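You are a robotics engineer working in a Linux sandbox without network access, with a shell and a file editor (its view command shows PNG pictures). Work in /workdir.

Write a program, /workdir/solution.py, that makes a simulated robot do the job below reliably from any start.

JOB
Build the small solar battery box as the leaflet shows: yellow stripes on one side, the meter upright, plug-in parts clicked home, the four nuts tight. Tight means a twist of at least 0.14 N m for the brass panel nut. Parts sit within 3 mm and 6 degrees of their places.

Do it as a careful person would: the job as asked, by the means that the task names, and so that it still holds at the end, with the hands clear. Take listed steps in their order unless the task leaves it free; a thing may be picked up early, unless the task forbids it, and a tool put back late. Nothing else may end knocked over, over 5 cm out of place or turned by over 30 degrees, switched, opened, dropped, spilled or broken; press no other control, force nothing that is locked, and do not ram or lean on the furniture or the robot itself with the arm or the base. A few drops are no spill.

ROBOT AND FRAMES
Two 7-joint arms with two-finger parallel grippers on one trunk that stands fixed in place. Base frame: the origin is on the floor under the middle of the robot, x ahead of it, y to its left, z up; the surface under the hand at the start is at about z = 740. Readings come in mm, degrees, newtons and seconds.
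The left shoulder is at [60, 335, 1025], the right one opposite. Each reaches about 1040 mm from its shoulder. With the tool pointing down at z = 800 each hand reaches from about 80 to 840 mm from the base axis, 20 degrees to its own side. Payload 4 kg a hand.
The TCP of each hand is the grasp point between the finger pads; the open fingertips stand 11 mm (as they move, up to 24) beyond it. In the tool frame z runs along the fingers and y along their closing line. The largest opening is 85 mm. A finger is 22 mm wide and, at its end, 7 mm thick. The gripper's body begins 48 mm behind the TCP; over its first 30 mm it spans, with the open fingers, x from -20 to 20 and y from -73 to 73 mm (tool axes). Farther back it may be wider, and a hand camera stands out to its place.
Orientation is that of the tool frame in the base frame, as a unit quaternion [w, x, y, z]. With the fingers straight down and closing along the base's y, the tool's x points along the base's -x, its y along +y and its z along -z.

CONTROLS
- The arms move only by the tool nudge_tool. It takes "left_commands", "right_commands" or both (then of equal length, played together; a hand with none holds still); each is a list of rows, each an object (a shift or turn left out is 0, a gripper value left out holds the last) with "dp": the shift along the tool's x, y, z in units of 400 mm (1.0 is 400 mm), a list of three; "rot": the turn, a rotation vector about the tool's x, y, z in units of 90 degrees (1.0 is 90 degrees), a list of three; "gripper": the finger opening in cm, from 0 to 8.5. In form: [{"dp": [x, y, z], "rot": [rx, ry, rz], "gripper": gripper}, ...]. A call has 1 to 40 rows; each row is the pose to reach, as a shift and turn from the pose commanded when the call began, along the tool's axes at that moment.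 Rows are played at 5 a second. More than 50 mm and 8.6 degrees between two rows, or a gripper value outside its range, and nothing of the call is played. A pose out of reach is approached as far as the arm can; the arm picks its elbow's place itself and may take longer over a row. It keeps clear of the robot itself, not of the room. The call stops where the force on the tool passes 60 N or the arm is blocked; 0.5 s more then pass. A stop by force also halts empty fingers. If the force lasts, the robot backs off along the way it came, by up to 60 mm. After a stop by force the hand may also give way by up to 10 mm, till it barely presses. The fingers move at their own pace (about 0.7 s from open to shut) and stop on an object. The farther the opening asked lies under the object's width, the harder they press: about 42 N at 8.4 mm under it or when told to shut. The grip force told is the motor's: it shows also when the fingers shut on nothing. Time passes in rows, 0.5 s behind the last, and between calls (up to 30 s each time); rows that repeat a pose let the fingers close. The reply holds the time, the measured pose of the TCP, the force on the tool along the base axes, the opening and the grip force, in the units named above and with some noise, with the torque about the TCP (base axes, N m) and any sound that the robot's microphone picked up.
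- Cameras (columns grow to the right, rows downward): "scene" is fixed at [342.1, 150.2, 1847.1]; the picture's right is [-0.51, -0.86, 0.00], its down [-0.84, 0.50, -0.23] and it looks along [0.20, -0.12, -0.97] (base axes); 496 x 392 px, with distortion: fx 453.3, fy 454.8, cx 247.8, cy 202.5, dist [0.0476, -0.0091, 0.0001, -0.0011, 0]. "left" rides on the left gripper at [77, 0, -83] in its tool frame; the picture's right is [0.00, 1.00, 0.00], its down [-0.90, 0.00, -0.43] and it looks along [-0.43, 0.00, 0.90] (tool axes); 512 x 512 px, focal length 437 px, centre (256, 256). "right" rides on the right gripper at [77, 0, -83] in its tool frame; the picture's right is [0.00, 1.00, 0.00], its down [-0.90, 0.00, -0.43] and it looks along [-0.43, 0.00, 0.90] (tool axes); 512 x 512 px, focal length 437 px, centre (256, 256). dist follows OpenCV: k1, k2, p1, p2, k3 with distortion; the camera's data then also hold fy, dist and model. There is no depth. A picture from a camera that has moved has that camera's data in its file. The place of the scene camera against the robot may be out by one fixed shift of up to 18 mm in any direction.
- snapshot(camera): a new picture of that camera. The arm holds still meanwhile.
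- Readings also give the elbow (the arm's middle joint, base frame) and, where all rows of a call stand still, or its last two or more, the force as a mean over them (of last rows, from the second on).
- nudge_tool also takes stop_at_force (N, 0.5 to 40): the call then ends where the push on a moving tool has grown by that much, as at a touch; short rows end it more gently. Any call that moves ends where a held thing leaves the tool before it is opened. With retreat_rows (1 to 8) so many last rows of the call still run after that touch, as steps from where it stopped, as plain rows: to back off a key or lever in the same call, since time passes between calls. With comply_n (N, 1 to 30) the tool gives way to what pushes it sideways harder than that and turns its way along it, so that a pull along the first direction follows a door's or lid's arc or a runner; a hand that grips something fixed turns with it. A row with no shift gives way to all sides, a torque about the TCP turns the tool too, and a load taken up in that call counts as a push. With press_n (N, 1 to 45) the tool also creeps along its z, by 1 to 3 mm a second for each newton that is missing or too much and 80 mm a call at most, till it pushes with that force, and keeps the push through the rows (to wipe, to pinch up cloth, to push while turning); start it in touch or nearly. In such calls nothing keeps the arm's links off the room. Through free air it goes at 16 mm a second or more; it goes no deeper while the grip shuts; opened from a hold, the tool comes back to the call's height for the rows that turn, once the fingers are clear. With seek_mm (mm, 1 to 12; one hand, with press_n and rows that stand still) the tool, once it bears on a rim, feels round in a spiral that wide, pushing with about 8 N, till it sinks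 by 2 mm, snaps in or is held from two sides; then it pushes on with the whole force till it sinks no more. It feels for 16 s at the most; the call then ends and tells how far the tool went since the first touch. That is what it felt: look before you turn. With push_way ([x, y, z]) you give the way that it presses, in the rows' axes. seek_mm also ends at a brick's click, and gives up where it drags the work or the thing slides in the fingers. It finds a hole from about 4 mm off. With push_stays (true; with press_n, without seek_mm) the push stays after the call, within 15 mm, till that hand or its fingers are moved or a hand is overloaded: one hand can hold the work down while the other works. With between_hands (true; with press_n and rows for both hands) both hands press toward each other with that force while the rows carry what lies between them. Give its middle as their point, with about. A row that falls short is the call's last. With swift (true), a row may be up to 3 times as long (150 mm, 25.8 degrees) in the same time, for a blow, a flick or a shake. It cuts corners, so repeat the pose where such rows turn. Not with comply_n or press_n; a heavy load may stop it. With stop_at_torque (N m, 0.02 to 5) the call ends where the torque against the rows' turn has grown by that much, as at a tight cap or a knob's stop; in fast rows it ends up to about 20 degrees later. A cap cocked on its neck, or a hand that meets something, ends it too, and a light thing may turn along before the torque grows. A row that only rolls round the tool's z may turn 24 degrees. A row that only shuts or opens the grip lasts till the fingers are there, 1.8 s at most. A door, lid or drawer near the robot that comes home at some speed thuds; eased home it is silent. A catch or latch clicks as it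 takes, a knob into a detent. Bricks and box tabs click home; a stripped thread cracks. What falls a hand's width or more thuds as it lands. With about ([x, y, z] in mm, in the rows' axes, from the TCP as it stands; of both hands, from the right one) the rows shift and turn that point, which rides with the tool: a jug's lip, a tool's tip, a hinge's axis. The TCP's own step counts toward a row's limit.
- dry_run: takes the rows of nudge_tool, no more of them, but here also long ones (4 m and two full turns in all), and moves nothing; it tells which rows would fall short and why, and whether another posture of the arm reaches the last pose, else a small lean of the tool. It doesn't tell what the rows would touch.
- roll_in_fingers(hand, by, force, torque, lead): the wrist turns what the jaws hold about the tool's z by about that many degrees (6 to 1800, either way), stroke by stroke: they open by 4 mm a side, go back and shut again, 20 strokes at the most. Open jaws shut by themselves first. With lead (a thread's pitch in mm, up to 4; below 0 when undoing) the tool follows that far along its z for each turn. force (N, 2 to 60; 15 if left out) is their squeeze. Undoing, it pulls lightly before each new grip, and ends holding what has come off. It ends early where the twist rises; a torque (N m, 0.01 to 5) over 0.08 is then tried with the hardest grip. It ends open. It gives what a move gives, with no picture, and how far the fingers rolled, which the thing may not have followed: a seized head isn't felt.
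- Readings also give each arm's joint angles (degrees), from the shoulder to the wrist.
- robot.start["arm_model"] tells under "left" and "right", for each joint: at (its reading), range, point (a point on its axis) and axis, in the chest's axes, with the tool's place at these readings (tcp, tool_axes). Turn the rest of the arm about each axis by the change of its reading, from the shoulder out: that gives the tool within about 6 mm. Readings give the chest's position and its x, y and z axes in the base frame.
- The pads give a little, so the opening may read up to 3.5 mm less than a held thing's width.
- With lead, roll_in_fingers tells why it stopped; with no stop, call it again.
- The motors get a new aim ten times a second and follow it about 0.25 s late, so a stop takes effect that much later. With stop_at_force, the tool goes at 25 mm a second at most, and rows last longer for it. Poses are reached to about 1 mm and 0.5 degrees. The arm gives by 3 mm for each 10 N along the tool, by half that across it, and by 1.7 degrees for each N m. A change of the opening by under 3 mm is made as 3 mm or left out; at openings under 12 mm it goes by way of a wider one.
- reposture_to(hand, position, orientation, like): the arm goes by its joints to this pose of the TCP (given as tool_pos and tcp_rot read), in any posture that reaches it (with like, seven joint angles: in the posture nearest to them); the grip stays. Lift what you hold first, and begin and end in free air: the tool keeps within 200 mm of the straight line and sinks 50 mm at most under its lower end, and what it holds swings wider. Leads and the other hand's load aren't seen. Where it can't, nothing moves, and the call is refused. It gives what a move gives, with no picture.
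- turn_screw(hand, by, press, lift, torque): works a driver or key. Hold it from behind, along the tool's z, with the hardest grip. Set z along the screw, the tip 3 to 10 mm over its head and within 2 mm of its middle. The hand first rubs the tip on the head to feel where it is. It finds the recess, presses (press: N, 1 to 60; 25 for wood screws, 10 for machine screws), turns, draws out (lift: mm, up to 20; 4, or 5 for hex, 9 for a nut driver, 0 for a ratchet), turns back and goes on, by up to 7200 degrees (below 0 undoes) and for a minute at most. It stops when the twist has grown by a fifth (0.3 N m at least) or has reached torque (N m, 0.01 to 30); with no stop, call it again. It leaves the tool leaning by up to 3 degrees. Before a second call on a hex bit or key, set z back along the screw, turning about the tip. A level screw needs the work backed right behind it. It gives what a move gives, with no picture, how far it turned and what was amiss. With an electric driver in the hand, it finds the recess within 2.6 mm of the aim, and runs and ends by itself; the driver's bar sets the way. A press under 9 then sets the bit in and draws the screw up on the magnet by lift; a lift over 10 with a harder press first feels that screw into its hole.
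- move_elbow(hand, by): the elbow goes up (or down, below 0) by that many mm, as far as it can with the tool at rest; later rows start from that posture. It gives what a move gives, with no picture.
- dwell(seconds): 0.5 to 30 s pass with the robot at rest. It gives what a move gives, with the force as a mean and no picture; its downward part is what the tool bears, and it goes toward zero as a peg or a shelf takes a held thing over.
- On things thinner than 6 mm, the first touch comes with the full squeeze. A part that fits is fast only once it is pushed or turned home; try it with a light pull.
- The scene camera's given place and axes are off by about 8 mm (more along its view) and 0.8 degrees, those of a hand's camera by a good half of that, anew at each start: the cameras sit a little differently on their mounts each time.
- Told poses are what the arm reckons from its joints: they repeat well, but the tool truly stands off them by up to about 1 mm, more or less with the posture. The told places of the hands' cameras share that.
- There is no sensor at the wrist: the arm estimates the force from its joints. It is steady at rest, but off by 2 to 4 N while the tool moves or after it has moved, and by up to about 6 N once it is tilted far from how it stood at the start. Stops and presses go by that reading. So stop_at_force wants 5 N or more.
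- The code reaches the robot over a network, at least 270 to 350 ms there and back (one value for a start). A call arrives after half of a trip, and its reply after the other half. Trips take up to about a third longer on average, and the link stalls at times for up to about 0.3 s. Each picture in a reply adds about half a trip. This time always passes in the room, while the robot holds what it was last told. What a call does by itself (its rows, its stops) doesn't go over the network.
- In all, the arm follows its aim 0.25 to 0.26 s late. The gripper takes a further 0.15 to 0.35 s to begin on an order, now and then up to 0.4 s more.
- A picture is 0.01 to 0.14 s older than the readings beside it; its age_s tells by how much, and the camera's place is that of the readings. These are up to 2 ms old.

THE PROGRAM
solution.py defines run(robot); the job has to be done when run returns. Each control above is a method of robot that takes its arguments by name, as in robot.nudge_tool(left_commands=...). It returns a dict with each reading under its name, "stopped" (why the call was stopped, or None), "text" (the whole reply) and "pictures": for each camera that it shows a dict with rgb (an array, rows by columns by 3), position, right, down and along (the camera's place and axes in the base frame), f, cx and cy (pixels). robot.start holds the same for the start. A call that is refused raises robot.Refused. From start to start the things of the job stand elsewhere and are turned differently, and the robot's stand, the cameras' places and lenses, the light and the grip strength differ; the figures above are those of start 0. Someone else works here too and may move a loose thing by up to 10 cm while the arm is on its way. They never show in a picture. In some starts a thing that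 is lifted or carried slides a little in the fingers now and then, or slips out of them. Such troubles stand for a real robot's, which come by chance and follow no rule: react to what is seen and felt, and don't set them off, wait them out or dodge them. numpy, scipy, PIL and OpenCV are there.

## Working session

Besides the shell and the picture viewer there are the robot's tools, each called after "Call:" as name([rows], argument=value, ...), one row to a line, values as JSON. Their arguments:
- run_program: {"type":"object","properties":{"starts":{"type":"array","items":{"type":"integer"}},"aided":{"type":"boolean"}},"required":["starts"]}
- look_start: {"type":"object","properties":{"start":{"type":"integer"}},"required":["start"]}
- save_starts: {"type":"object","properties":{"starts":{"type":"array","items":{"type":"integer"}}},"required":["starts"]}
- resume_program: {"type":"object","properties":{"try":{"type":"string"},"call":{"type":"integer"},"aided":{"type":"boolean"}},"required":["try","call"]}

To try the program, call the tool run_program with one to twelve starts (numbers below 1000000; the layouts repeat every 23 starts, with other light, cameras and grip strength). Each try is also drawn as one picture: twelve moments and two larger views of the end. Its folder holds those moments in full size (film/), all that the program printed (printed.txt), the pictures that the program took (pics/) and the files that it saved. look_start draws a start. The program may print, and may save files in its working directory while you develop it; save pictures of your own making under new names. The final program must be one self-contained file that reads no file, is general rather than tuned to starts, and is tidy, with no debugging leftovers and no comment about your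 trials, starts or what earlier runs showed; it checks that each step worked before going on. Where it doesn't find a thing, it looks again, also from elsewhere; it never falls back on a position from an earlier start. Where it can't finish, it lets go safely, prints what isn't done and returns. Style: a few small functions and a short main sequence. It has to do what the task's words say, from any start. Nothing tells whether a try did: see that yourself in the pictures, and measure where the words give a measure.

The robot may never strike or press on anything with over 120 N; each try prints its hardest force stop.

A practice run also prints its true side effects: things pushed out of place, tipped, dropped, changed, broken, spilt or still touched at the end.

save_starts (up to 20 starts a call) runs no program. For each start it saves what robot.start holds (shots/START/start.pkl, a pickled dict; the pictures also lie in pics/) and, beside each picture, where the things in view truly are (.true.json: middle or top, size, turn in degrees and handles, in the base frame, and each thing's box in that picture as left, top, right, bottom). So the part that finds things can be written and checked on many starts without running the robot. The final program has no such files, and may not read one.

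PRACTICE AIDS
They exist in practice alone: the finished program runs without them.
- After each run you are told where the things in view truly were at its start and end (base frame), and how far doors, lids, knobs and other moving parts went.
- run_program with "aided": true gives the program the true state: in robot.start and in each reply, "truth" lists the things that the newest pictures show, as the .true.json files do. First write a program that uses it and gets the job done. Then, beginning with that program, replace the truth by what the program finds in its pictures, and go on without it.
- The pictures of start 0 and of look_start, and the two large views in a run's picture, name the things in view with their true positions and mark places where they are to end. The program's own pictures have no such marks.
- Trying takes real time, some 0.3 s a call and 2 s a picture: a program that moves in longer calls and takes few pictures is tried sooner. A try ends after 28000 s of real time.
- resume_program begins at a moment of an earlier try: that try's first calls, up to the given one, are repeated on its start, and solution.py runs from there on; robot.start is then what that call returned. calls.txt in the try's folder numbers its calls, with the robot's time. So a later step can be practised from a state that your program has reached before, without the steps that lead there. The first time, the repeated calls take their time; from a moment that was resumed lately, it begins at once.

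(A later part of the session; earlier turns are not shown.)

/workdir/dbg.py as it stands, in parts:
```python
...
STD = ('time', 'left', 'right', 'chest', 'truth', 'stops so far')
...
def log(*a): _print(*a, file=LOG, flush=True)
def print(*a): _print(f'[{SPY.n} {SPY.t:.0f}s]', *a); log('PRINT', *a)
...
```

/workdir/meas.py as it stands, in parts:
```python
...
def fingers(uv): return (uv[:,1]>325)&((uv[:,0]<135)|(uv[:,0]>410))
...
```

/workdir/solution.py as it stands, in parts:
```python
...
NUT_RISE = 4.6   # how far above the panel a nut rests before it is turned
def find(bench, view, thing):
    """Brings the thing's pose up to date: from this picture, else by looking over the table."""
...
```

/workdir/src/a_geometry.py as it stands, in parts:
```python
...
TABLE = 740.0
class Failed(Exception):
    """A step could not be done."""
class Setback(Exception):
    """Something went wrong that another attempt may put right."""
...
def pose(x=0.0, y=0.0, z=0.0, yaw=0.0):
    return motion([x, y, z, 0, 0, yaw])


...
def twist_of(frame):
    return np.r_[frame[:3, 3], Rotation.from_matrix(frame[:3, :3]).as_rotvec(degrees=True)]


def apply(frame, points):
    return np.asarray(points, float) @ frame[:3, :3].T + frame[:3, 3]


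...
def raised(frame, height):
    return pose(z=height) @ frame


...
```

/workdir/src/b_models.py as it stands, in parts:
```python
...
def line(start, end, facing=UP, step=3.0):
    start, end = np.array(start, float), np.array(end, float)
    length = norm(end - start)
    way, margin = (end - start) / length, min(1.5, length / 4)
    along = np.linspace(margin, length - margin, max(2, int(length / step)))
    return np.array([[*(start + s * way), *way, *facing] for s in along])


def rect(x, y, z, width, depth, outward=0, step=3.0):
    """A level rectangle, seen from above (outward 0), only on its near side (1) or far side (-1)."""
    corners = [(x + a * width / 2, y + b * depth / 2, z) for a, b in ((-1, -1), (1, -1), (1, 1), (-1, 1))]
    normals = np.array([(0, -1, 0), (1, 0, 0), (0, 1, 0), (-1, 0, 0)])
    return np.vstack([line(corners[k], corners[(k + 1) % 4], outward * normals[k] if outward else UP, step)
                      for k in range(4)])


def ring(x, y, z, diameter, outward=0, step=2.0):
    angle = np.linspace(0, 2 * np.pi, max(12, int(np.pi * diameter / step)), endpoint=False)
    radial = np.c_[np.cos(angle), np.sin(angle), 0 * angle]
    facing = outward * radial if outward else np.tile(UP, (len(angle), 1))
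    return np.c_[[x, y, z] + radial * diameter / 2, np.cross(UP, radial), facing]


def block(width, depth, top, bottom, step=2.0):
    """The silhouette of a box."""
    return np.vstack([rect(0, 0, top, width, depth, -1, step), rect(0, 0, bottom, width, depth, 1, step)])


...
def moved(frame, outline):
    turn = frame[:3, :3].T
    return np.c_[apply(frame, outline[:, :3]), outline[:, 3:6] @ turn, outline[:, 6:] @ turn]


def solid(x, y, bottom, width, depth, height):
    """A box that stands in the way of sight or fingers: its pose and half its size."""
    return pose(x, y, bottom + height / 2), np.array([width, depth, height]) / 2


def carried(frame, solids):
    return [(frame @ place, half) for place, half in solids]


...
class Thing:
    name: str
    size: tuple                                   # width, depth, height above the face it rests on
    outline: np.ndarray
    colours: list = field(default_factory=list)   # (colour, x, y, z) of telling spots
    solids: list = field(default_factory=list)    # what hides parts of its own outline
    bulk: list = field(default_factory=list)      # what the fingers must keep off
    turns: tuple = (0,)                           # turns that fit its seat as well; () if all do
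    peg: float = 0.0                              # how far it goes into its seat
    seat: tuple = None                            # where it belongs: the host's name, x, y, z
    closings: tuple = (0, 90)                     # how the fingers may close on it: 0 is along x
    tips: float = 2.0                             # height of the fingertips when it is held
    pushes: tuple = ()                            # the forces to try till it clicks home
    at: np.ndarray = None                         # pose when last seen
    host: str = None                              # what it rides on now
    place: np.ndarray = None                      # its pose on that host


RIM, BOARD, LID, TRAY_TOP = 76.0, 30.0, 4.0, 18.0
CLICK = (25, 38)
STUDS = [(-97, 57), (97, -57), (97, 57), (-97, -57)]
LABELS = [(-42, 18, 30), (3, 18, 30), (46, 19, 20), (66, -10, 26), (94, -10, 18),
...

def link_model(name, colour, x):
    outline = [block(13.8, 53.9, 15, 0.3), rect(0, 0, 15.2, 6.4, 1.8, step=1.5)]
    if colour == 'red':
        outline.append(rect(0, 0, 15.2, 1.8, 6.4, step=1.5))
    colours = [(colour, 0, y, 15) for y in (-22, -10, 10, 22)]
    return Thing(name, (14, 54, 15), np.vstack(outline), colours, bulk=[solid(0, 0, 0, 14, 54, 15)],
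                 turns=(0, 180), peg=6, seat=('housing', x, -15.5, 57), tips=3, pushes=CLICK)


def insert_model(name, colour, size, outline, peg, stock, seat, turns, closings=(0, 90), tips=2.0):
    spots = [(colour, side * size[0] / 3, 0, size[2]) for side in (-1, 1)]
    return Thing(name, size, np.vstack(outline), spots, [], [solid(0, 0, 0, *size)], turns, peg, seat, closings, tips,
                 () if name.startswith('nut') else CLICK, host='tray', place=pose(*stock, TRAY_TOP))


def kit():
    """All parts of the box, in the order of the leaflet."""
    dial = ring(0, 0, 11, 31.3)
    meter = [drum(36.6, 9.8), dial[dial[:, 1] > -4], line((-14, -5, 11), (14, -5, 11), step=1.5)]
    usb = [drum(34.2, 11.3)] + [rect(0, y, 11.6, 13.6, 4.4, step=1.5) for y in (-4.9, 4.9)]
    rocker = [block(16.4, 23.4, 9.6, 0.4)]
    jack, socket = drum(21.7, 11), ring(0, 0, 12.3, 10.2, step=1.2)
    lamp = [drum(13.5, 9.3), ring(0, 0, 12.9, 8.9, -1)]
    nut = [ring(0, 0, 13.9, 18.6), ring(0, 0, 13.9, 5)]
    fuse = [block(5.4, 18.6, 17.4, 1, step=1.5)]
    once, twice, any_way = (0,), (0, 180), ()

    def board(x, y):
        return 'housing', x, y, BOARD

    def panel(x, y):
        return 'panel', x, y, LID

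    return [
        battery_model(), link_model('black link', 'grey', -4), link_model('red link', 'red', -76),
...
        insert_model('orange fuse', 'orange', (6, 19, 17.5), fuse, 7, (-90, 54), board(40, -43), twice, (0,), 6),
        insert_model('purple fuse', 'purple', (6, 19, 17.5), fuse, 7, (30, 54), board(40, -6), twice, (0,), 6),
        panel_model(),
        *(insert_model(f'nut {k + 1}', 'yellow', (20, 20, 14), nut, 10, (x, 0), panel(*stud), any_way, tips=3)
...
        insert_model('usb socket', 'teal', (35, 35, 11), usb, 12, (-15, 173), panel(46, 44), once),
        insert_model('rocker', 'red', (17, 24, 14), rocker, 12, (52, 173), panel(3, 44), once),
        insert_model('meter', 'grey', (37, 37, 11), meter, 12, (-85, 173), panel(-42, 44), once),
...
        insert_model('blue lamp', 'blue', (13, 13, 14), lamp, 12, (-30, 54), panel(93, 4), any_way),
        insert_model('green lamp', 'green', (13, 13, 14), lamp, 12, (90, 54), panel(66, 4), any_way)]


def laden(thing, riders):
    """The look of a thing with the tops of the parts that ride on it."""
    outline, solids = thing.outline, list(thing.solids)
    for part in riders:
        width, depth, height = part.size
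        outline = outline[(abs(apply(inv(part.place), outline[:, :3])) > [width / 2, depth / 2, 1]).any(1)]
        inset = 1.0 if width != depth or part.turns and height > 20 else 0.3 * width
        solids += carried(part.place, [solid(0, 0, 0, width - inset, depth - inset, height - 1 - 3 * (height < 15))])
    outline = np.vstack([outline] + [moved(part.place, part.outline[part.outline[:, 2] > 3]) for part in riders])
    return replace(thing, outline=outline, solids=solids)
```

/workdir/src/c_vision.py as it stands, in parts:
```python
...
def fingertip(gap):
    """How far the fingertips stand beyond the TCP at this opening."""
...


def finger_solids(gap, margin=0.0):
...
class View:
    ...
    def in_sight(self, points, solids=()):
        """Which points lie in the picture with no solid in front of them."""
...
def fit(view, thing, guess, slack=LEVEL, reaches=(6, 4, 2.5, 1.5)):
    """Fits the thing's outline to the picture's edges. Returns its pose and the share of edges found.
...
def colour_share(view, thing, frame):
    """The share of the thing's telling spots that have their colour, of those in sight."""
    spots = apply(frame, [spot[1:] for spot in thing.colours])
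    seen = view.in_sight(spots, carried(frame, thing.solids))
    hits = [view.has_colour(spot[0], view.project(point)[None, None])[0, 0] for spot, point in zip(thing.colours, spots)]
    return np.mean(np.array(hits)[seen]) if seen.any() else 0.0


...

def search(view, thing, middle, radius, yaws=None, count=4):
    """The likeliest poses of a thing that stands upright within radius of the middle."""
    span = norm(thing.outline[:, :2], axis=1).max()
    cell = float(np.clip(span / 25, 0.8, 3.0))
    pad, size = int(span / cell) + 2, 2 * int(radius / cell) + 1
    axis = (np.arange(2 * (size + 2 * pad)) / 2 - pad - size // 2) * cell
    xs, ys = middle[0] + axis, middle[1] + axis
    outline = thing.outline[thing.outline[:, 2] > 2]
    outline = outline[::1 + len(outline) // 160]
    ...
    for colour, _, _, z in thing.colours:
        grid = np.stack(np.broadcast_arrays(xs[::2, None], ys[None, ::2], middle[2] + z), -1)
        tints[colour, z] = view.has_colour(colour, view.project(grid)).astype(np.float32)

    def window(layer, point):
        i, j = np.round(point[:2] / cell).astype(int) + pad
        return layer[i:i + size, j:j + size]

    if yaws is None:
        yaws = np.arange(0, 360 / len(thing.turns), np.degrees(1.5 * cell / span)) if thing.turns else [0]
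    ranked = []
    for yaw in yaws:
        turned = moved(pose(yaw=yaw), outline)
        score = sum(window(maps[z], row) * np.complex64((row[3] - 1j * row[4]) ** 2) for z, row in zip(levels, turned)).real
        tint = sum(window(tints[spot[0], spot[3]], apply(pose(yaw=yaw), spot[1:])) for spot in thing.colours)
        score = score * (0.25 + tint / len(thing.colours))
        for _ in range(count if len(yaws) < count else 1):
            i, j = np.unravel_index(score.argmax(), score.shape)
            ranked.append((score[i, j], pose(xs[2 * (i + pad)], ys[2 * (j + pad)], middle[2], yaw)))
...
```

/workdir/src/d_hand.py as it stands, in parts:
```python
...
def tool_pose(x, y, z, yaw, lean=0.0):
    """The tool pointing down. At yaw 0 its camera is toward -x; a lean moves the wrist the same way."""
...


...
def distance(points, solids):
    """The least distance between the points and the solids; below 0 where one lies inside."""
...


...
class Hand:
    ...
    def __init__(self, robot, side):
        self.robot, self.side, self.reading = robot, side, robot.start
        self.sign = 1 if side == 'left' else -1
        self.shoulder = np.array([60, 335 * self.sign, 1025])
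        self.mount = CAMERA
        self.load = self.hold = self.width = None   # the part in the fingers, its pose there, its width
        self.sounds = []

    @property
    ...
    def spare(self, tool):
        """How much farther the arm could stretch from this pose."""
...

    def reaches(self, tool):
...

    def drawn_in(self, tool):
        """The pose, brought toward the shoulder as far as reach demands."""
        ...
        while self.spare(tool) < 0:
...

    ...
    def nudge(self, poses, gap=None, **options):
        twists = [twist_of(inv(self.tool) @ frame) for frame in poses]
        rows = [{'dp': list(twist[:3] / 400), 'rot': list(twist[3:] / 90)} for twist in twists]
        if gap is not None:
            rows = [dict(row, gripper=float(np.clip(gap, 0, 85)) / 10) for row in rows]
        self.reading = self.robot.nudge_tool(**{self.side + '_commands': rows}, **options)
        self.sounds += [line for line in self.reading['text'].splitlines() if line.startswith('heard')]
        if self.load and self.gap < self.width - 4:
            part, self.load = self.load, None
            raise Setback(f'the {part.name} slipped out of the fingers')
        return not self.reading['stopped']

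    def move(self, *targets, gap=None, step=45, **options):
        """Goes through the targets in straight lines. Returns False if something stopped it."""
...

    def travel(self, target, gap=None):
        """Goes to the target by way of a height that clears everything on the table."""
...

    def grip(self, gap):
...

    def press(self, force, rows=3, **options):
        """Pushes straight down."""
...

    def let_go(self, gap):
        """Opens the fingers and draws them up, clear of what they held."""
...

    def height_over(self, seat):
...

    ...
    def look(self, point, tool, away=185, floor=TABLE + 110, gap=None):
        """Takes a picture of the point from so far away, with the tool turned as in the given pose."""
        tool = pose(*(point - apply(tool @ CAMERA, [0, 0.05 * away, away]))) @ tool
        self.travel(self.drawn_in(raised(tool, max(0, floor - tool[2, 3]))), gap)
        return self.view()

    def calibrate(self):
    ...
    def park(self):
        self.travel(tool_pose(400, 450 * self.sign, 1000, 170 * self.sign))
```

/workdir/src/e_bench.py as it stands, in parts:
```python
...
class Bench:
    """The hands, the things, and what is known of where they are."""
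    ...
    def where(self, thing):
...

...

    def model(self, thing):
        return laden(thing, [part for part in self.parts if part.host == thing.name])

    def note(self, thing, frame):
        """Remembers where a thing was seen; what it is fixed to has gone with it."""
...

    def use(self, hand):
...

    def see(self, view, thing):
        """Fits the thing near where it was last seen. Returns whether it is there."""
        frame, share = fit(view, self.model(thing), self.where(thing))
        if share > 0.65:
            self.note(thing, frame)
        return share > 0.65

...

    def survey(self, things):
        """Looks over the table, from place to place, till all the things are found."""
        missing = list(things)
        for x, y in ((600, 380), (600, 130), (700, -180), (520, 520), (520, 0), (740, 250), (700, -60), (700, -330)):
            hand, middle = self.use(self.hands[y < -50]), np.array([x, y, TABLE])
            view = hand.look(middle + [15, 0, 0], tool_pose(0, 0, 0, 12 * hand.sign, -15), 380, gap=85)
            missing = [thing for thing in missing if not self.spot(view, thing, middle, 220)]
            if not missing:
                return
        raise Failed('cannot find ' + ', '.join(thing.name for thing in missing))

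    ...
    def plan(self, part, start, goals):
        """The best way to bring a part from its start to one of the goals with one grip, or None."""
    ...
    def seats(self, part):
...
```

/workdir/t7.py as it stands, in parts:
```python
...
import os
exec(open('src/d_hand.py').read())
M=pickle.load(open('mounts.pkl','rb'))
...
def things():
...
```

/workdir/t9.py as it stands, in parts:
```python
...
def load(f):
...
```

```bash
cd /workdir && python3 - <<'EOF'
s=open('src/b_models.py').read()
old=s[s.index("def link_model("):s.index("    colours = [(colour, 0, y, 15)")]
new='''def link_model(name, colour, x):
    plus, minus = [(0, 6.4, 1.8), (0, 1.8, 6.4)], [(2.7, 6.8, 3.4)]
    outline = [block(13.8, 53.9, 15, 0.3)]
    outline += [rect(0, y, 15.2, width, depth, step=1.5) for y, width, depth in (plus if colour == 'red' else minus)]
'''
s=s.replace(old,new)
s=s.replace("""    pushes: tuple = ()                            # the forces to try till it clicks home
""","""    clicks: bool = False                          # whether it is pushed home with a click
""")
s=s.replace("tips=3, pushes=CLICK)","tips=3, clicks=True)").replace("CLICK = (25, 38)\n","")
s=s.replace("""                 () if name.startswith('nut') else CLICK, host='tray', place""","""                 clicks=True, host='tray', place""")
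old=s[s.index("        *(insert_model(f'nut"):s.index("        insert_model('usb socket'")]
s=s.replace(old,"        *(nut_model(k + 1, x, stud) for k, (x, stud) in enumerate(zip((-90, 90, 30, -30), STUDS))),\n")
s=s.replace("    nut = [ring(0, 0, 13.9, 18.6), ring(0, 0, 13.9, 5)]\n","")
s=s.replace("def kit():",'''def nut_model(number, x, stud):
    outline = np.vstack([ring(0, 0, 13.9, 18.6), ring(0, 0, 13.9, 5)])
    return Thing(f'nut {number}', (20, 20, 14), outline, [('yellow', side, 0, 14) for side in (-6, 6)], [], [solid(0, 0, 0, 20, 20, 14)],
                 turns=(), peg=5.5, seat=('panel', *stud, LID + NUT_RISE), tips=3, host='tray', place=pose(x, 0, TRAY_TOP))


def kit():''')
s=s.replace("STUDS = [","NUT_RISE = 4.6   # how far above the panel a nut rests on its stud before it is turned\nSTUDS = [")
s=s.replace('''def laden(''','''def top_of(part):
    """The look of a part without its lower edges, which are lost in shadow once it is fitted."""
    return replace(part, outline=part.outline[part.outline[:, 2] > 3])


def laden(''').replace("moved(part.place, part.outline[part.outline[:, 2] > 3])","moved(part.place, top_of(part).outline)")
open('src/b_models.py','w').write(s)

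s=open('src/c_vision.py').read()
s=s.replace("return np.mean(np.array(hits)[seen]) if seen.any() else 0.0","return np.mean(np.array(hits)[seen]) if seen.any() else 1.0")
s=s.replace("def search(view, thing, middle, radius, yaws=None, count=4):","def search(view, thing, middle, radius, count=4):")
s=s.replace("""    if yaws is None:
        yaws = np.arange(0, 360 / len(thing.turns), np.degrees(1.5 * cell / span)) if thing.turns else [0]
""","""    yaws = np.arange(0, 360, np.degrees(1.5 * cell / span)) if thing.turns else [0]
""")
open('src/c_vision.py','w').write(s)

s=open('src/d_hand.py').read()
s=s.replace("max(0, floor - tool[2, 3]))), gap)","max(0, floor - tool[2, 3]))), None if self.load else gap)")
s=s.replace("self.travel(tool_pose(400, 450 * self.sign, 1000, 170 * self.sign))","yaw = np.clip(self.sign * self.yaw(self.tool), 10, 290)\n        self.travel(tool_pose(400, 450 * self.sign, 1000, self.sign * yaw))")
s=s.replace("""        self.sounds += [line for line in self.reading['text'].splitlines() if line.startswith('heard')]
""","""        self.clicked |= 'heard: snap' in self.reading['text']
""").replace("        self.sounds = []\n","        self.clicked = False\n")
open('src/d_hand.py','w').write(s)

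s=open('src/e_bench.py').read()
old=s[s.index("    def see(self"):s.index("    def survey(")]
new='''    def level(self):
        """Forgets the small errors of height that the last pictures left."""
        for thing in self.things.values():
            if not thing.host and thing.at is not None and abs(thing.at[2, 3] - TABLE) < 4:
                thing.at[2, 3] = TABLE

    def see(self, view, thing):
        """Finds the thing in the picture, at or around the place where it was last seen."""
        self.level()
        if thing.host == 'tray':
            self.see(view, self.things['tray'])
            frame, share = fit(view, thing, self.where(thing), (2, 2, 0, 0, 0, 2))
            if share > 0.6:
                thing.place = inv(self.things['tray'].at) @ frame
            return share > 0.6
        frame, share = fit(view, self.model(thing), self.where(thing))
        if share > 0.8:
            self.note(thing, frame)
        return share > 0.8 or self.spot(view, thing, self.where(thing)[:3, 3], 120, [frame])

    def spot(self, view, thing, middle, radius, guesses=()):
        """Searches a picture for a thing. More is asked of a find that lies away from the guesses."""
        model, finds = self.model(thing), []
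        for guess in [*guesses, *search(view, model, middle, radius)]:
            frame, share = fit(view, model, guess)
            expected = any(norm(frame[:3, 3] - other[:3, 3]) < 10 for other in guesses)
            shown = view.in_sight(apply(frame, model.outline[:, :3])).mean()
            if colour_share(view, model, frame) > 0.6 and (share > 0.6 if expected else share > 0.72 and shown > 0.5):
                finds.append((share, frame))
        if finds:
            self.note(thing, max(finds, key=lambda find: find[0])[1])
        return bool(finds)

'''
s=s.replace(old,new)
s=s.replace("not self.spot(view, thing, middle, 220)","not self.spot(view, thing, middle + [0, 0, self.rise(thing)], 220)")
s=s.replace('''    def model(self''','''    def rise(self, thing):
        """How high above the table the thing is carried by its hosts."""
        return self.rise(self.things[thing.host]) + thing.place[2, 3] if thing.host else 0.0

    def model(self''')
open('src/e_bench.py','w').write(s)
EOF
cat > src/f_steps.py <<'EOF'
# ---------------------------------------------------------------- the steps

def behold(bench, hand, thing, point, tool, **options):
    """Looks at a thing before the hand goes to it. Returns the picture, or None if the thing has been moved."""
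    before = bench.where(thing)
    view = bench.use(hand).look(point, tool, **options)
    if not bench.see(view, thing):
        bench.survey([thing])
        return None
    step = twist_of(inv(before) @ bench.where(thing))
    return view if norm(step[:3]) < 12 and (norm(step[3:]) < 8 or not thing.turns) else None


def take(bench, part, way):
    """Grips the part and lifts it."""
    hand, start = way.hand, bench.where(part)
    if not behold(bench, hand, part, apply(start, [0, 0, part.size[2]]), start @ way.grasp, gap=way.width + 12):
        raise Setback(f'the {part.name} is not where it was')
    start = bench.where(part)
    target = start @ way.grasp
    hand.move(raised(target, part.size[2] + 15), raised(target, part.size[2] - part.tips + 6))
    if hand.move(target, stop_at_force=10) or hand.tool[2, 3] < target[2, 3] + 2:
        hand.grip(0)
    held = abs(hand.gap - way.width) < 3
    hold = pose(*apply(inv(hand.tool), target[:3, 3]) * [1, 0, 1]) @ inv(way.grasp)
    if held and not part.host:
        start, share = fit(hand.view(), part, hand.tool @ hold, (3, 3, 0, 0, 0, 3))
        held, hold = share > 0.55, inv(hand.tool) @ start
    if not held:
        hand.let_go(way.width + 12)
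        raise Setback(f'the fingers missed the {part.name}')
    hand.load, hand.hold, hand.width = part, hold, way.width
    hand.move(raised(hand.tool, 16), step=8)


def allow_for_slide(hand, view):
    """Measures whether the held part has slid down in the fingers."""
    view.solids, held = carried(hand.tool, finger_solids(hand.gap, 1.2)), hand.tool @ hand.hold
    fits = [fit(view, hand.load, raised(held, -slide), (0.15, 0.15, 3, 0.3, 0.3, 0.3)) for slide in (0, 3, 6, 9)]
    frame, share = max(fits, key=lambda result: result[1])
    if share > 0.6 and held[2, 3] - frame[2, 3] > 2:
        hand.hold = inv(hand.tool) @ frame


def lower(hand, seat, depth):
    """Lowers the held part toward its seat till it bears on something."""
    target = seat @ inv(hand.hold)
    hand.move(hand.drawn_in(raised(target, max(depth + 14, hand.tool[2, 3] - target[2, 3] - 30))), raised(target, depth + 10))
    hand.move(raised(target, -2), step=4, stop_at_force=7)


def push_home(hand, seat):
    """Pushes the held part into its seat, feeling for it if need be. Returns whether it went home."""
    part, hand.clicked = hand.load, False
    force = 25 if part.clicks else 10
    lower(hand, seat, part.peg)
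    if hand.height_over(seat) < part.peg + 9:
        hand.press(force, rows=6)
        if not hand.clicked and hand.height_over(seat) > part.peg - 3:
            hand.press(force, seek_mm=4)
        if part.clicks and not hand.clicked:
            hand.press(38, rows=6)
    log('PUT', part.name, hand.clicked, twist_of(inv(seat) @ hand.tool @ hand.hold))
    return hand.clicked if part.clicks else hand.height_over(seat) < 2.5


def put(bench, hand, place):
    """Carries the held part to its place on its host and pushes it home. Returns whether that worked."""
    host = bench.things[hand.load.seat[0]]
    seat = bench.where(host) @ place
    tool, floor = seat @ inv(hand.hold), TABLE + 135 + inv(hand.hold)[2, 3]
    if not hand.reaches(tool) and hand.spare(tool) < -8:
        return False
    if hand.load.name == 'panel':   # it hides its host from the camera
        view = hand.look(seat[:3, 3], tool, floor=floor)
    else:
        view = behold(bench, hand, host, seat[:3, 3], tool, floor=floor)
    if not view:
        return False
    allow_for_slide(hand, view)
    if push_home(hand, bench.where(host) @ place):
        return True
    hand.move(raised(hand.tool, 44))
    return False


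def set_down(bench, hand):
    """Sets the held part down at the place noted for it, and lets go."""
    part = hand.load
    rest = bench.where(part)
    bench.use(hand).travel(hand.drawn_in(raised(rest @ inv(hand.hold), 60)))
    lower(hand, rest, part.peg)
    hand.let_go(hand.width + 5)


def turn_round(bench, part):
    """Stands the part on the tray in such a way that another grip can bring it to its seat."""
    for x, y, yaw in product((60, 0), (85, 27), (0, 90, 180, 270)):
        place = pose(x, y, TRAY_TOP + part.peg, yaw)
        rest = bench.things['tray'].at @ place
        way = bench.plan(part, bench.where(part), [rest])
        if way and bench.plan(part, rest, bench.seats(part)):
            take(bench, part, way)
            part.host, part.place = 'tray', place
            return set_down(bench, way.hand)
    raise Failed(f'the {part.name} is out of reach')


def draw_near(bench):
    """Slides the housing toward the robot, clear of other things, so that the hands reach all of it."""
    housing = bench.things['housing']
    others = [box for thing in bench.things.values() if not thing.host and thing is not housing
              for box in carried(thing.at, thing.bulk)]
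    foot = rect(0, 0, 2, *housing.size[:2], step=10)[:, :3]

    def cost(shift):
        stops = [housing.at @ pose(*(share * np.array(shift))) for share in (0.25, 0.5, 0.75, 1)]
        rooms = [distance(apply(stop, foot), others) for stop in stops]
        return norm(shift) / 2 + max(0, stops[-1][0, 3] - 560) + 20 * max(0, 3 - min(rooms)) + 3 * max(0, 22 - rooms[-1])

    grasp = tool_pose(0, -68.5, RIM - 16 + fingertip(3), 180)
    hand = max(bench.hands, key=lambda hand: hand.spare(housing.at @ grasp))
    if not behold(bench, hand, housing, apply(housing.at, [0, -10, BOARD]), housing.at @ grasp, away=230, gap=20):
        raise Setback('the housing is not where it was')
    shift = min(product(range(-60, 61, 6), range(-90, 1, 6)), key=cost)
    log('PULL', shift, cost(shift))
    hand.move(raised(housing.at @ grasp, 45), raised(housing.at @ grasp, 22))
    if hand.move(housing.at @ grasp, stop_at_force=10):
        hand.grip(0)
    held = 2 < hand.gap < 7
    if held:
        hand.move(housing.at @ pose(*shift) @ grasp, step=8)
        housing.at = housing.at @ pose(*shift)
    hand.let_go(20)
    if not held:
        raise Setback('the fingers missed the wall of the housing')


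def install(bench, part):
    """Brings a part to its seat."""
    host = bench.things[part.seat[0]]
    way = bench.plan(part, bench.where(part), bench.seats(part))
    if way is None:
        turn_round(bench, part)
        way = bench.plan(part, bench.where(part), bench.seats(part))
    hand, place = way.hand, inv(bench.where(host)) @ way.goal
    if part.name == 'panel' and not behold(bench, hand, host, apply(host.at, [0, 0, BOARD]), way.goal @ way.grasp, away=230):
        raise Setback('the housing is not where it was')
    take(bench, part, way)
    if not any(put(bench, hand, place) for _ in range(3)):
        set_down(bench, hand)
        raise Setback(f'the {part.name} did not go home')
    part.host, part.place = host.name, place
    hand.let_go(way.width + 5)


def confirm(bench, part, hand, tool):
    """Whether a picture shows the part in its place."""
    seat = bench.where(part)
    view = hand.look(apply(seat, [0, 0, part.size[2]]), tool, gap=60)
    bench.see(view, part if part.name == 'panel' else bench.things[part.host])
    frame, share = fit(view, top_of(part), bench.where(part), (1, 1, 3, 0, 0, 2))
    log('CONFIRM', part.name, twist_of(inv(bench.where(part)) @ frame), share)


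def tighten(bench, nut):
    """Runs a nut down its stud and twists it tight."""
    def grasp(hand):
        return tool_pose(*apply(bench.where(nut), [0, 0, nut.tips + fingertip(20)]), 180 * hand.sign)

    hand = max(bench.hands, key=lambda hand: min(hand.spare(grasp(hand)), 20) + (hand is bench.busy))
    if not behold(bench, hand, bench.things['panel'], bench.where(nut)[:3, 3], grasp(hand), gap=32):
        raise Setback('the box is not where it was')
    hand.move(raised(grasp(hand), 30), raised(grasp(hand), 16))
    hand.move(grasp(hand), stop_at_force=10)
    for _ in range(4):
        hand.reading = hand.robot.roll_in_fingers(hand=hand.side, by=1800, force=15, torque=0.2, lead=0.8)
        log('ROLL', twist_of(inv(grasp(hand)) @ hand.tool), hand.reading['stopped'], [k for k in hand.reading if not k.startswith(STD)])
        if hand.reading['stopped'] or len([l for l in hand.reading['text'].splitlines() if not l.startswith(STD)]) > 2:
            break
    nut.place[2, 3] = LID
    hand.let_go(30)
    confirm(bench, nut, hand, grasp(hand))


def attempt(step, *arguments):
    for _ in range(6):
        try:
            return step(*arguments)
        except Setback as setback:
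            print(f'{setback}; trying again')
    raise Failed('too many setbacks')


def run(robot):
    bench = Bench(robot)
    try:
        for hand in reversed(bench.hands):
            bench.use(hand).calibrate()
        bench.survey([thing for thing in bench.things.values() if not thing.host])
        for part in bench.parts:
            if part.name == 'relay':
                attempt(draw_near, bench)
            attempt(install, bench, part)
            if part.name.startswith('nut'):
                attempt(tighten, bench, part)
            elif not part.clicks or part.host == 'panel':
                confirm(bench, part, bench.busy, bench.busy.tool)
        print('The battery box is built.')
    except Failed as failure:
        print(f'Stopped: {failure}.')
    bench.busy.park()
EOF
sed -i "s/^def log(\*a): raise Stop.*/def log(*a): raise Stop(a[1])\nbehold=lambda *a,**k:True/" plan_t.py; python3 plan_t.py 2>&1| cut -c1-200 | head -3;  ./build.sh dbg.py
```

```text
0 bat:l!0.6,37.2 bla:l red:l (-24, -90) via60,85,0 rel:r con:r ora:r pur:r pan:l nut:l nut:r nut:r nut:r usb:r/3 roc:r/3 met:r/6 whi:r bla:r yel:r blu:r gre:r!1.0,2.3 1
1 bat:l!0.6,32.9 bla:l red:l (-12, -90) rel:r con:r ora:r pur:r pan:l nut:l/3 nut:r nut:r nut:r usb:r roc:r met:r/3 whi:r bla:r yel:r blu:r gre:r!1.0,2.3 1
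2 bat:l!0.6,32.1 bla:l red:l/3 (-18, -90) via60,85,0 rel:r con:r ora:r pur:r pan:l nut:l nut:r nut:r nut:r usb:r/6 roc:r/9 met:r/6 whi:r bla:r yel:r blu:r gre:r!1.0,2.3 2
```

```bash
cd /workdir && ls && cat build.sh lg.sh && wc -l src/*.py dbg.py && cat src/a_geometry.py src/b_models.py
```

```text
ba.py
ba2.py
ba3.py
build.sh
dbg.py
dev.py
geo.py
he.pkl
hef.pkl
lg.sh
lib0.py
lst.py
m1.py
m2.py
m3.py
m4.py
m5.py
meas.py
mkviews.py
mounts.pkl
ortho.py
pics
plan_t.py
runs
sheet.py
shots
solution.py
src
start0
t1.py
t10.py
t11.py
t12.py
t2.py
t3.py
t4.py
t5.py
t6.py
t7.py
t8.py
t9.py
tail.py
views0.pkl
x1.py
x2.py
#!/bin/bash
# build.sh [extra files]: concatenates the sources into solution.py
cd /workdir; python3 - "$@" <<'PY'
import glob,sys
parts=[open(f).read().strip('\n') for f in sorted(glob.glob('src/*.py'))+sys.argv[1:]]
open('solution.py','w').write('\n\n\n'.join(parts)+'\n')
PY
python3 -m pyflakes solution.py 2>/dev/null; python3 -c "import ast;ast.parse(open('solution.py').read())"
#!/bin/bash
# lg.sh RUN 'start regex' N [occurrence]
awk -v p="$2" -v n="$3" -v o="${4:-1}" '$0~p{c++} c>=o{if(k++<n)print}' runs/$1*/log.txt | sed -E 's/ M\[[^]]*\]//; s/stops so far[^|]*\|?//; s/stopped in row ([0-9]+) \([a-z]+ hand\):/STOP\1/; s/the force on the tool changed by as much as was asked//; s/nudge //; s/stop_at_force/saf/; s/ +/ /g' | cut -c1-170
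   65 src/a_geometry.py
  191 src/b_models.py
  222 src/c_vision.py
  149 src/d_hand.py
  120 src/e_bench.py
  212 src/f_steps.py
   74 dbg.py
 1033 total
"""Builds the small solar battery box in the order of its leaflet.

Lengths are in mm, angles in degrees. A pose is a 4 x 4 matrix. The frame of a thing has x to
the right and y to the back as the leaflet shows it, and its origin in the face that it rests on.
"""
from dataclasses import dataclass, field, replace
from functools import cache
from itertools import product

import cv2
import numpy as np
from numpy.linalg import inv, norm
from scipy.optimize import least_squares
from scipy.spatial.transform import Rotation

TABLE = 740.0


class Failed(Exception):
    """A step could not be done."""


class Setback(Exception):
    """Something went wrong that another attempt may put right."""


# ---------------------------------------------------------------- poses

def pose(x=0.0, y=0.0, z=0.0, yaw=0.0):
    return motion([x, y, z, 0, 0, yaw])


def motion(twist):
    """The pose made of a shift and a rotation vector."""
    out = np.eye(4)
    out[:3, :3] = Rotation.from_rotvec(twist[3:], degrees=True).as_matrix()
    out[:3, 3] = twist[:3]
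    return out


def twist_of(frame):
    return np.r_[frame[:3, 3], Rotation.from_matrix(frame[:3, :3]).as_rotvec(degrees=True)]


def apply(frame, points):
    return np.asarray(points, float) @ frame[:3, :3].T + frame[:3, 3]


def yaw_of(frame):
    """The turn about the vertical, taken from the y axis, so that a lean about y leaves it alone."""
    return np.degrees(np.arctan2(-frame[0, 1], frame[1, 1]))


def tilt_of(frame):
    return np.degrees(np.arccos(np.clip(frame[2, 2], -1, 1)))


def raised(frame, height):
    return pose(z=height) @ frame


def wrapped(angle, middle=0.0):
    return (angle - middle + 180) % 360 - 180 + middle


# ---------------------------------------------------------------- what the things look like
# An outline has one row for each sample of an edge: its point, its direction, and the side
# from which it can be seen.

UP = (0, 0, 1)


def line(start, end, facing=UP, step=3.0):
    start, end = np.array(start, float), np.array(end, float)
    length = norm(end - start)
    way, margin = (end - start) / length, min(1.5, length / 4)
    along = np.linspace(margin, length - margin, max(2, int(length / step)))
    return np.array([[*(start + s * way), *way, *facing] for s in along])


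def rect(x, y, z, width, depth, outward=0, step=3.0):
    """A level rectangle, seen from above (outward 0), only on its near side (1) or far side (-1)."""
    corners = [(x + a * width / 2, y + b * depth / 2, z) for a, b in ((-1, -1), (1, -1), (1, 1), (-1, 1))]
    normals = np.array([(0, -1, 0), (1, 0, 0), (0, 1, 0), (-1, 0, 0)])
    return np.vstack([line(corners[k], corners[(k + 1) % 4], outward * normals[k] if outward else UP, step)
                      for k in range(4)])


def ring(x, y, z, diameter, outward=0, step=2.0):
    angle = np.linspace(0, 2 * np.pi, max(12, int(np.pi * diameter / step)), endpoint=False)
    radial = np.c_[np.cos(angle), np.sin(angle), 0 * angle]
    facing = outward * radial if outward else np.tile(UP, (len(angle), 1))
    return np.c_[[x, y, z] + radial * diameter / 2, np.cross(UP, radial), facing]


def block(width, depth, top, bottom, step=2.0):
    """The silhouette of a box."""
    return np.vstack([rect(0, 0, top, width, depth, -1, step), rect(0, 0, bottom, width, depth, 1, step)])


def drum(diameter, top, bottom=0.4):
    """The silhouette of a cylinder."""
    return np.vstack([ring(0, 0, top, diameter, -1), ring(0, 0, bottom, diameter, 1)])


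def moved(frame, outline):
    turn = frame[:3, :3].T
    return np.c_[apply(frame, outline[:, :3]), outline[:, 3:6] @ turn, outline[:, 6:] @ turn]


def solid(x, y, bottom, width, depth, height):
    """A box that stands in the way of sight or fingers: its pose and half its size."""
    return pose(x, y, bottom + height / 2), np.array([width, depth, height]) / 2


def carried(frame, solids):
    return [(frame @ place, half) for place, half in solids]


@dataclass(eq=False)
class Thing:
    name: str
    size: tuple                                   # width, depth, height above the face it rests on
    outline: np.ndarray
    colours: list = field(default_factory=list)   # (colour, x, y, z) of telling spots
    solids: list = field(default_factory=list)    # what hides parts of its own outline
    bulk: list = field(default_factory=list)      # what the fingers must keep off
    turns: tuple = (0,)                           # turns that fit its seat as well; () if all do
    peg: float = 0.0                              # how far it goes into its seat
    seat: tuple = None                            # where it belongs: the host's name, x, y, z
    closings: tuple = (0, 90)                     # how the fingers may close on it: 0 is along x
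    tips: float = 2.0                             # height of the fingertips when it is held
    clicks: bool = False                          # whether it is pushed home with a click
    at: np.ndarray = None                         # pose when last seen
    host: str = None                              # what it rides on now
    place: np.ndarray = None                      # its pose on that host


RIM, BOARD, LID, TRAY_TOP = 76.0, 30.0, 4.0, 18.0
NUT_RISE = 4.6   # how far above the panel a nut rests on its stud before it is turned
STUDS = [(-97, 57), (97, -57), (97, 57), (-97, -57)]
LABELS = [(-42, 18, 30), (3, 18, 30), (46, 19, 20), (66, -10, 26), (94, -10, 18),
          (-40, -19, 38), (16, -20, 34), (54, -21, 34)]
HOLES = [(-42, 44, 28.6), (46, 44, 28.6), (66, 4, 10.6), (93, 4, 10.6),
         (-40, -40, 16.6), (16, -40, 16.6), (54, -40, 16.6)] + [(x, y, 6) for x, y in STUDS]


def housing_model():
    board = [(31, -6, 5.2, 19.2), (31, -43, 5.2, 19.2), (40, -6, 2, 15), (40, -43, 2, 15),
             (60, 36, 30.6, 6.6), (83, -14, 14.6, 10.6)]
    outline = [rect(0, 0, RIM - 0.8, 219.5, 139.5, -1, step=7), line((22, -64, BOARD), (22, 64, BOARD), step=6)]
    outline += [rect(x, y, BOARD, width, depth, step=2) for x, y, width, depth in board]
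    outline += [rect(x, -35.3, 56.2, 12.6, 12.6) for x in (-76, -4)]
    solids = [solid(0, y, 0, 219, 2, RIM - 2) for y in (-68, 68)] + [solid(x, 0, 0, 2, 139, RIM - 2) for x in (-108, 108)]
    solids += [solid(x, y, 0, 17, 17, RIM - 2) for x, y in STUDS]
    colours = [('green', x, y, BOARD) for x in (50, 70) for y in (-30, 10, 55)] + [('red', -76, -39, 56)]
    bulk = [solid(0, y, 0, 220, 3, RIM) for y in (-68.5, 68.5)] + [solid(x, 0, 0, 3, 140, RIM) for x in (-108.5, 108.5)]
    bulk += [solid(x, y, 0, *size) for x, y in STUDS for size in ((17, 17, RIM), (5, 5, RIM + 14))]
    bulk += [solid(x, -35, 0, 13, 13, 56) for x in (-76, -4)] + [solid(65, 0, 0, 86, 134, BOARD)]
    return Thing('housing', (220, 140, RIM), np.vstack(outline), colours, solids, bulk)


def tray_model():
    colours = [('wood', x, y, TRAY_TOP) for x in (-60, 60) for y in (25, 145)]
    return Thing('tray', (260, 224, TRAY_TOP), rect(10, 88, TRAY_TOP, 260, 224, step=8), colours,
                 bulk=[solid(10, 88, 0, 260, 224, TRAY_TOP)])


def panel_model():
    outline = [rect(0, -63, LID + 0.1, 160.2, 7.2, step=5), rect(0, 0, LID - 0.2, 219.6, 139.6, -1, step=10),
               rect(3, 44, LID, 13.6, 19.6)]
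    outline += [rect(x, y, LID + 0.1, width + 0.2, 7.2) for x, y, width in LABELS]
    outline += [ring(x, y, LID, diameter, step=4) for x, y, diameter in HOLES]
    colours = [('yellow', x, -63, LID) for x in (-60, 0, 60)] + [('green', x, 30, LID) for x in (-80, 80)]
    return Thing('panel', (82, 13, 34), np.vstack(outline), colours, [solid(0, 0, LID, 83, 14, 30)],
                 [solid(0, 0, 0, 220, 140, LID), solid(0, 0, LID, 82, 13, 30)], peg=14, seat=('housing', 0, 0, RIM), closings=(90,), tips=10)


def battery_model():
    outline = [block(96, 42, 51.5, 0.5, step=4)] + [rect(x, -12, 52, 18, 16.6, step=2) for x in (-36, 36)]
    colours = [('red', x, -8, 52) for x in (-41, -36, -31)] + [('grey', x, 8, 52) for x in (-30, 0, 30)]
    return Thing('battery', (97, 43, 52), np.vstack(outline), colours, bulk=[solid(0, 0, 0, 97, 43, 52)],
                 peg=8, seat=('housing', -40, 16.5, 5), closings=(90,), tips=31)


def link_model(name, colour, x):
    plus, minus = [(0, 6.4, 1.8), (0, 1.8, 6.4)], [(2.7, 6.8, 3.4)]
    outline = [block(13.8, 53.9, 15, 0.3)]
    outline += [rect(0, y, 15.2, width, depth, step=1.5) for y, width, depth in (plus if colour == 'red' else minus)]
    colours = [(colour, 0, y, 15) for y in (-22, -10, 10, 22)]
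    return Thing(name, (14, 54, 15), np.vstack(outline), colours, bulk=[solid(0, 0, 0, 14, 54, 15)],
                 turns=(0, 180), peg=6, seat=('housing', x, -15.5, 57), tips=3, clicks=True)


def insert_model(name, colour, size, outline, peg, stock, seat, turns, closings=(0, 90), tips=2.0):
    spots = [(colour, side * size[0] / 3, 0, size[2]) for side in (-1, 1)]
    return Thing(name, size, np.vstack(outline), spots, [], [solid(0, 0, 0, *size)], turns, peg, seat, closings, tips,
                 clicks=True, host='tray', place=pose(*stock, TRAY_TOP))


def nut_model(number, x, stud):
    outline = np.vstack([ring(0, 0, 13.9, 18.6), ring(0, 0, 13.9, 5)])
    return Thing(f'nut {number}', (20, 20, 14), outline, [('yellow', side, 0, 14) for side in (-6, 6)], [], [solid(0, 0, 0, 20, 20, 14)],
                 turns=(), peg=5.5, seat=('panel', *stud, LID + NUT_RISE), tips=3, host='tray', place=pose(x, 0, TRAY_TOP))


def kit():
    """All parts of the box, in the order of the leaflet."""
    dial = ring(0, 0, 11, 31.3)
    meter = [drum(36.6, 9.8), dial[dial[:, 1] > -4], line((-14, -5, 11), (14, -5, 11), step=1.5)]
    usb = [drum(34.2, 11.3)] + [rect(0, y, 11.6, 13.6, 4.4, step=1.5) for y in (-4.9, 4.9)]
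    rocker = [block(16.4, 23.4, 9.6, 0.4)]
    jack, socket = drum(21.7, 11), ring(0, 0, 12.3, 10.2, step=1.2)
    lamp = [drum(13.5, 9.3), ring(0, 0, 12.9, 8.9, -1)]
    fuse = [block(5.4, 18.6, 17.4, 1, step=1.5)]
    once, twice, any_way = (0,), (0, 180), ()

    def board(x, y):
        return 'housing', x, y, BOARD

    def panel(x, y):
        return 'panel', x, y, LID

    return [
        battery_model(), link_model('black link', 'grey', -4), link_model('red link', 'red', -76),
        insert_model('relay', 'grey', (24, 24, 25), [block(23.7, 23.7, 24.7, 1.5)], 8, (110, 173), board(83, -14), once, tips=8),
        insert_model('controller', 'blue', (50, 24, 28), [block(49.4, 23.4, 27.5, 1)], 8, (-70, 110), board(60, 36), once, tips=11),
        insert_model('orange fuse', 'orange', (6, 19, 17.5), fuse, 7, (-90, 54), board(40, -43), twice, (0,), 6),
        insert_model('purple fuse', 'purple', (6, 19, 17.5), fuse, 7, (30, 54), board(40, -6), twice, (0,), 6),
        panel_model(),
        *(nut_model(k + 1, x, stud) for k, (x, stud) in enumerate(zip((-90, 90, 30, -30), STUDS))),
        insert_model('usb socket', 'teal', (35, 35, 11), usb, 12, (-15, 173), panel(46, 44), once),
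        insert_model('rocker', 'red', (17, 24, 14), rocker, 12, (52, 173), panel(3, 44), once),
        insert_model('meter', 'grey', (37, 37, 11), meter, 12, (-85, 173), panel(-42, 44), once),
        insert_model('white jack', 'grey', (22, 22, 12), [jack], 12, (10, 114), panel(54, -40), any_way),
        insert_model('black jack', 'grey', (22, 22, 12), [jack, socket], 12, (118, 114), panel(16, -40), any_way),
        insert_model('yellow jack', 'yellow', (22, 22, 12), [jack, socket], 12, (64, 114), panel(-40, -40), any_way),
        insert_model('blue lamp', 'blue', (13, 13, 14), lamp, 12, (-30, 54), panel(93, 4), any_way),
        insert_model('green lamp', 'green', (13, 13, 14), lamp, 12, (90, 54), panel(66, 4), any_way)]


def top_of(part):
    """The look of a part without its lower edges, which are lost in shadow once it is fitted."""
    return replace(part, outline=part.outline[part.outline[:, 2] > 3])


def laden(thing, riders):
    """The look of a thing with the tops of the parts that ride on it."""
    outline, solids = thing.outline, list(thing.solids)
    for part in riders:
        width, depth, height = part.size
        outline = outline[(abs(apply(inv(part.place), outline[:, :3])) > [width / 2, depth / 2, 1]).any(1)]
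        inset = 1.0 if width != depth or part.turns and height > 20 else 0.3 * width
        solids += carried(part.place, [solid(0, 0, 0, width - inset, depth - inset, height - 1 - 3 * (height < 15))])
    outline = np.vstack([outline] + [moved(part.place, top_of(part).outline) for part in riders])
    return replace(thing, outline=outline, solids=solids)
```

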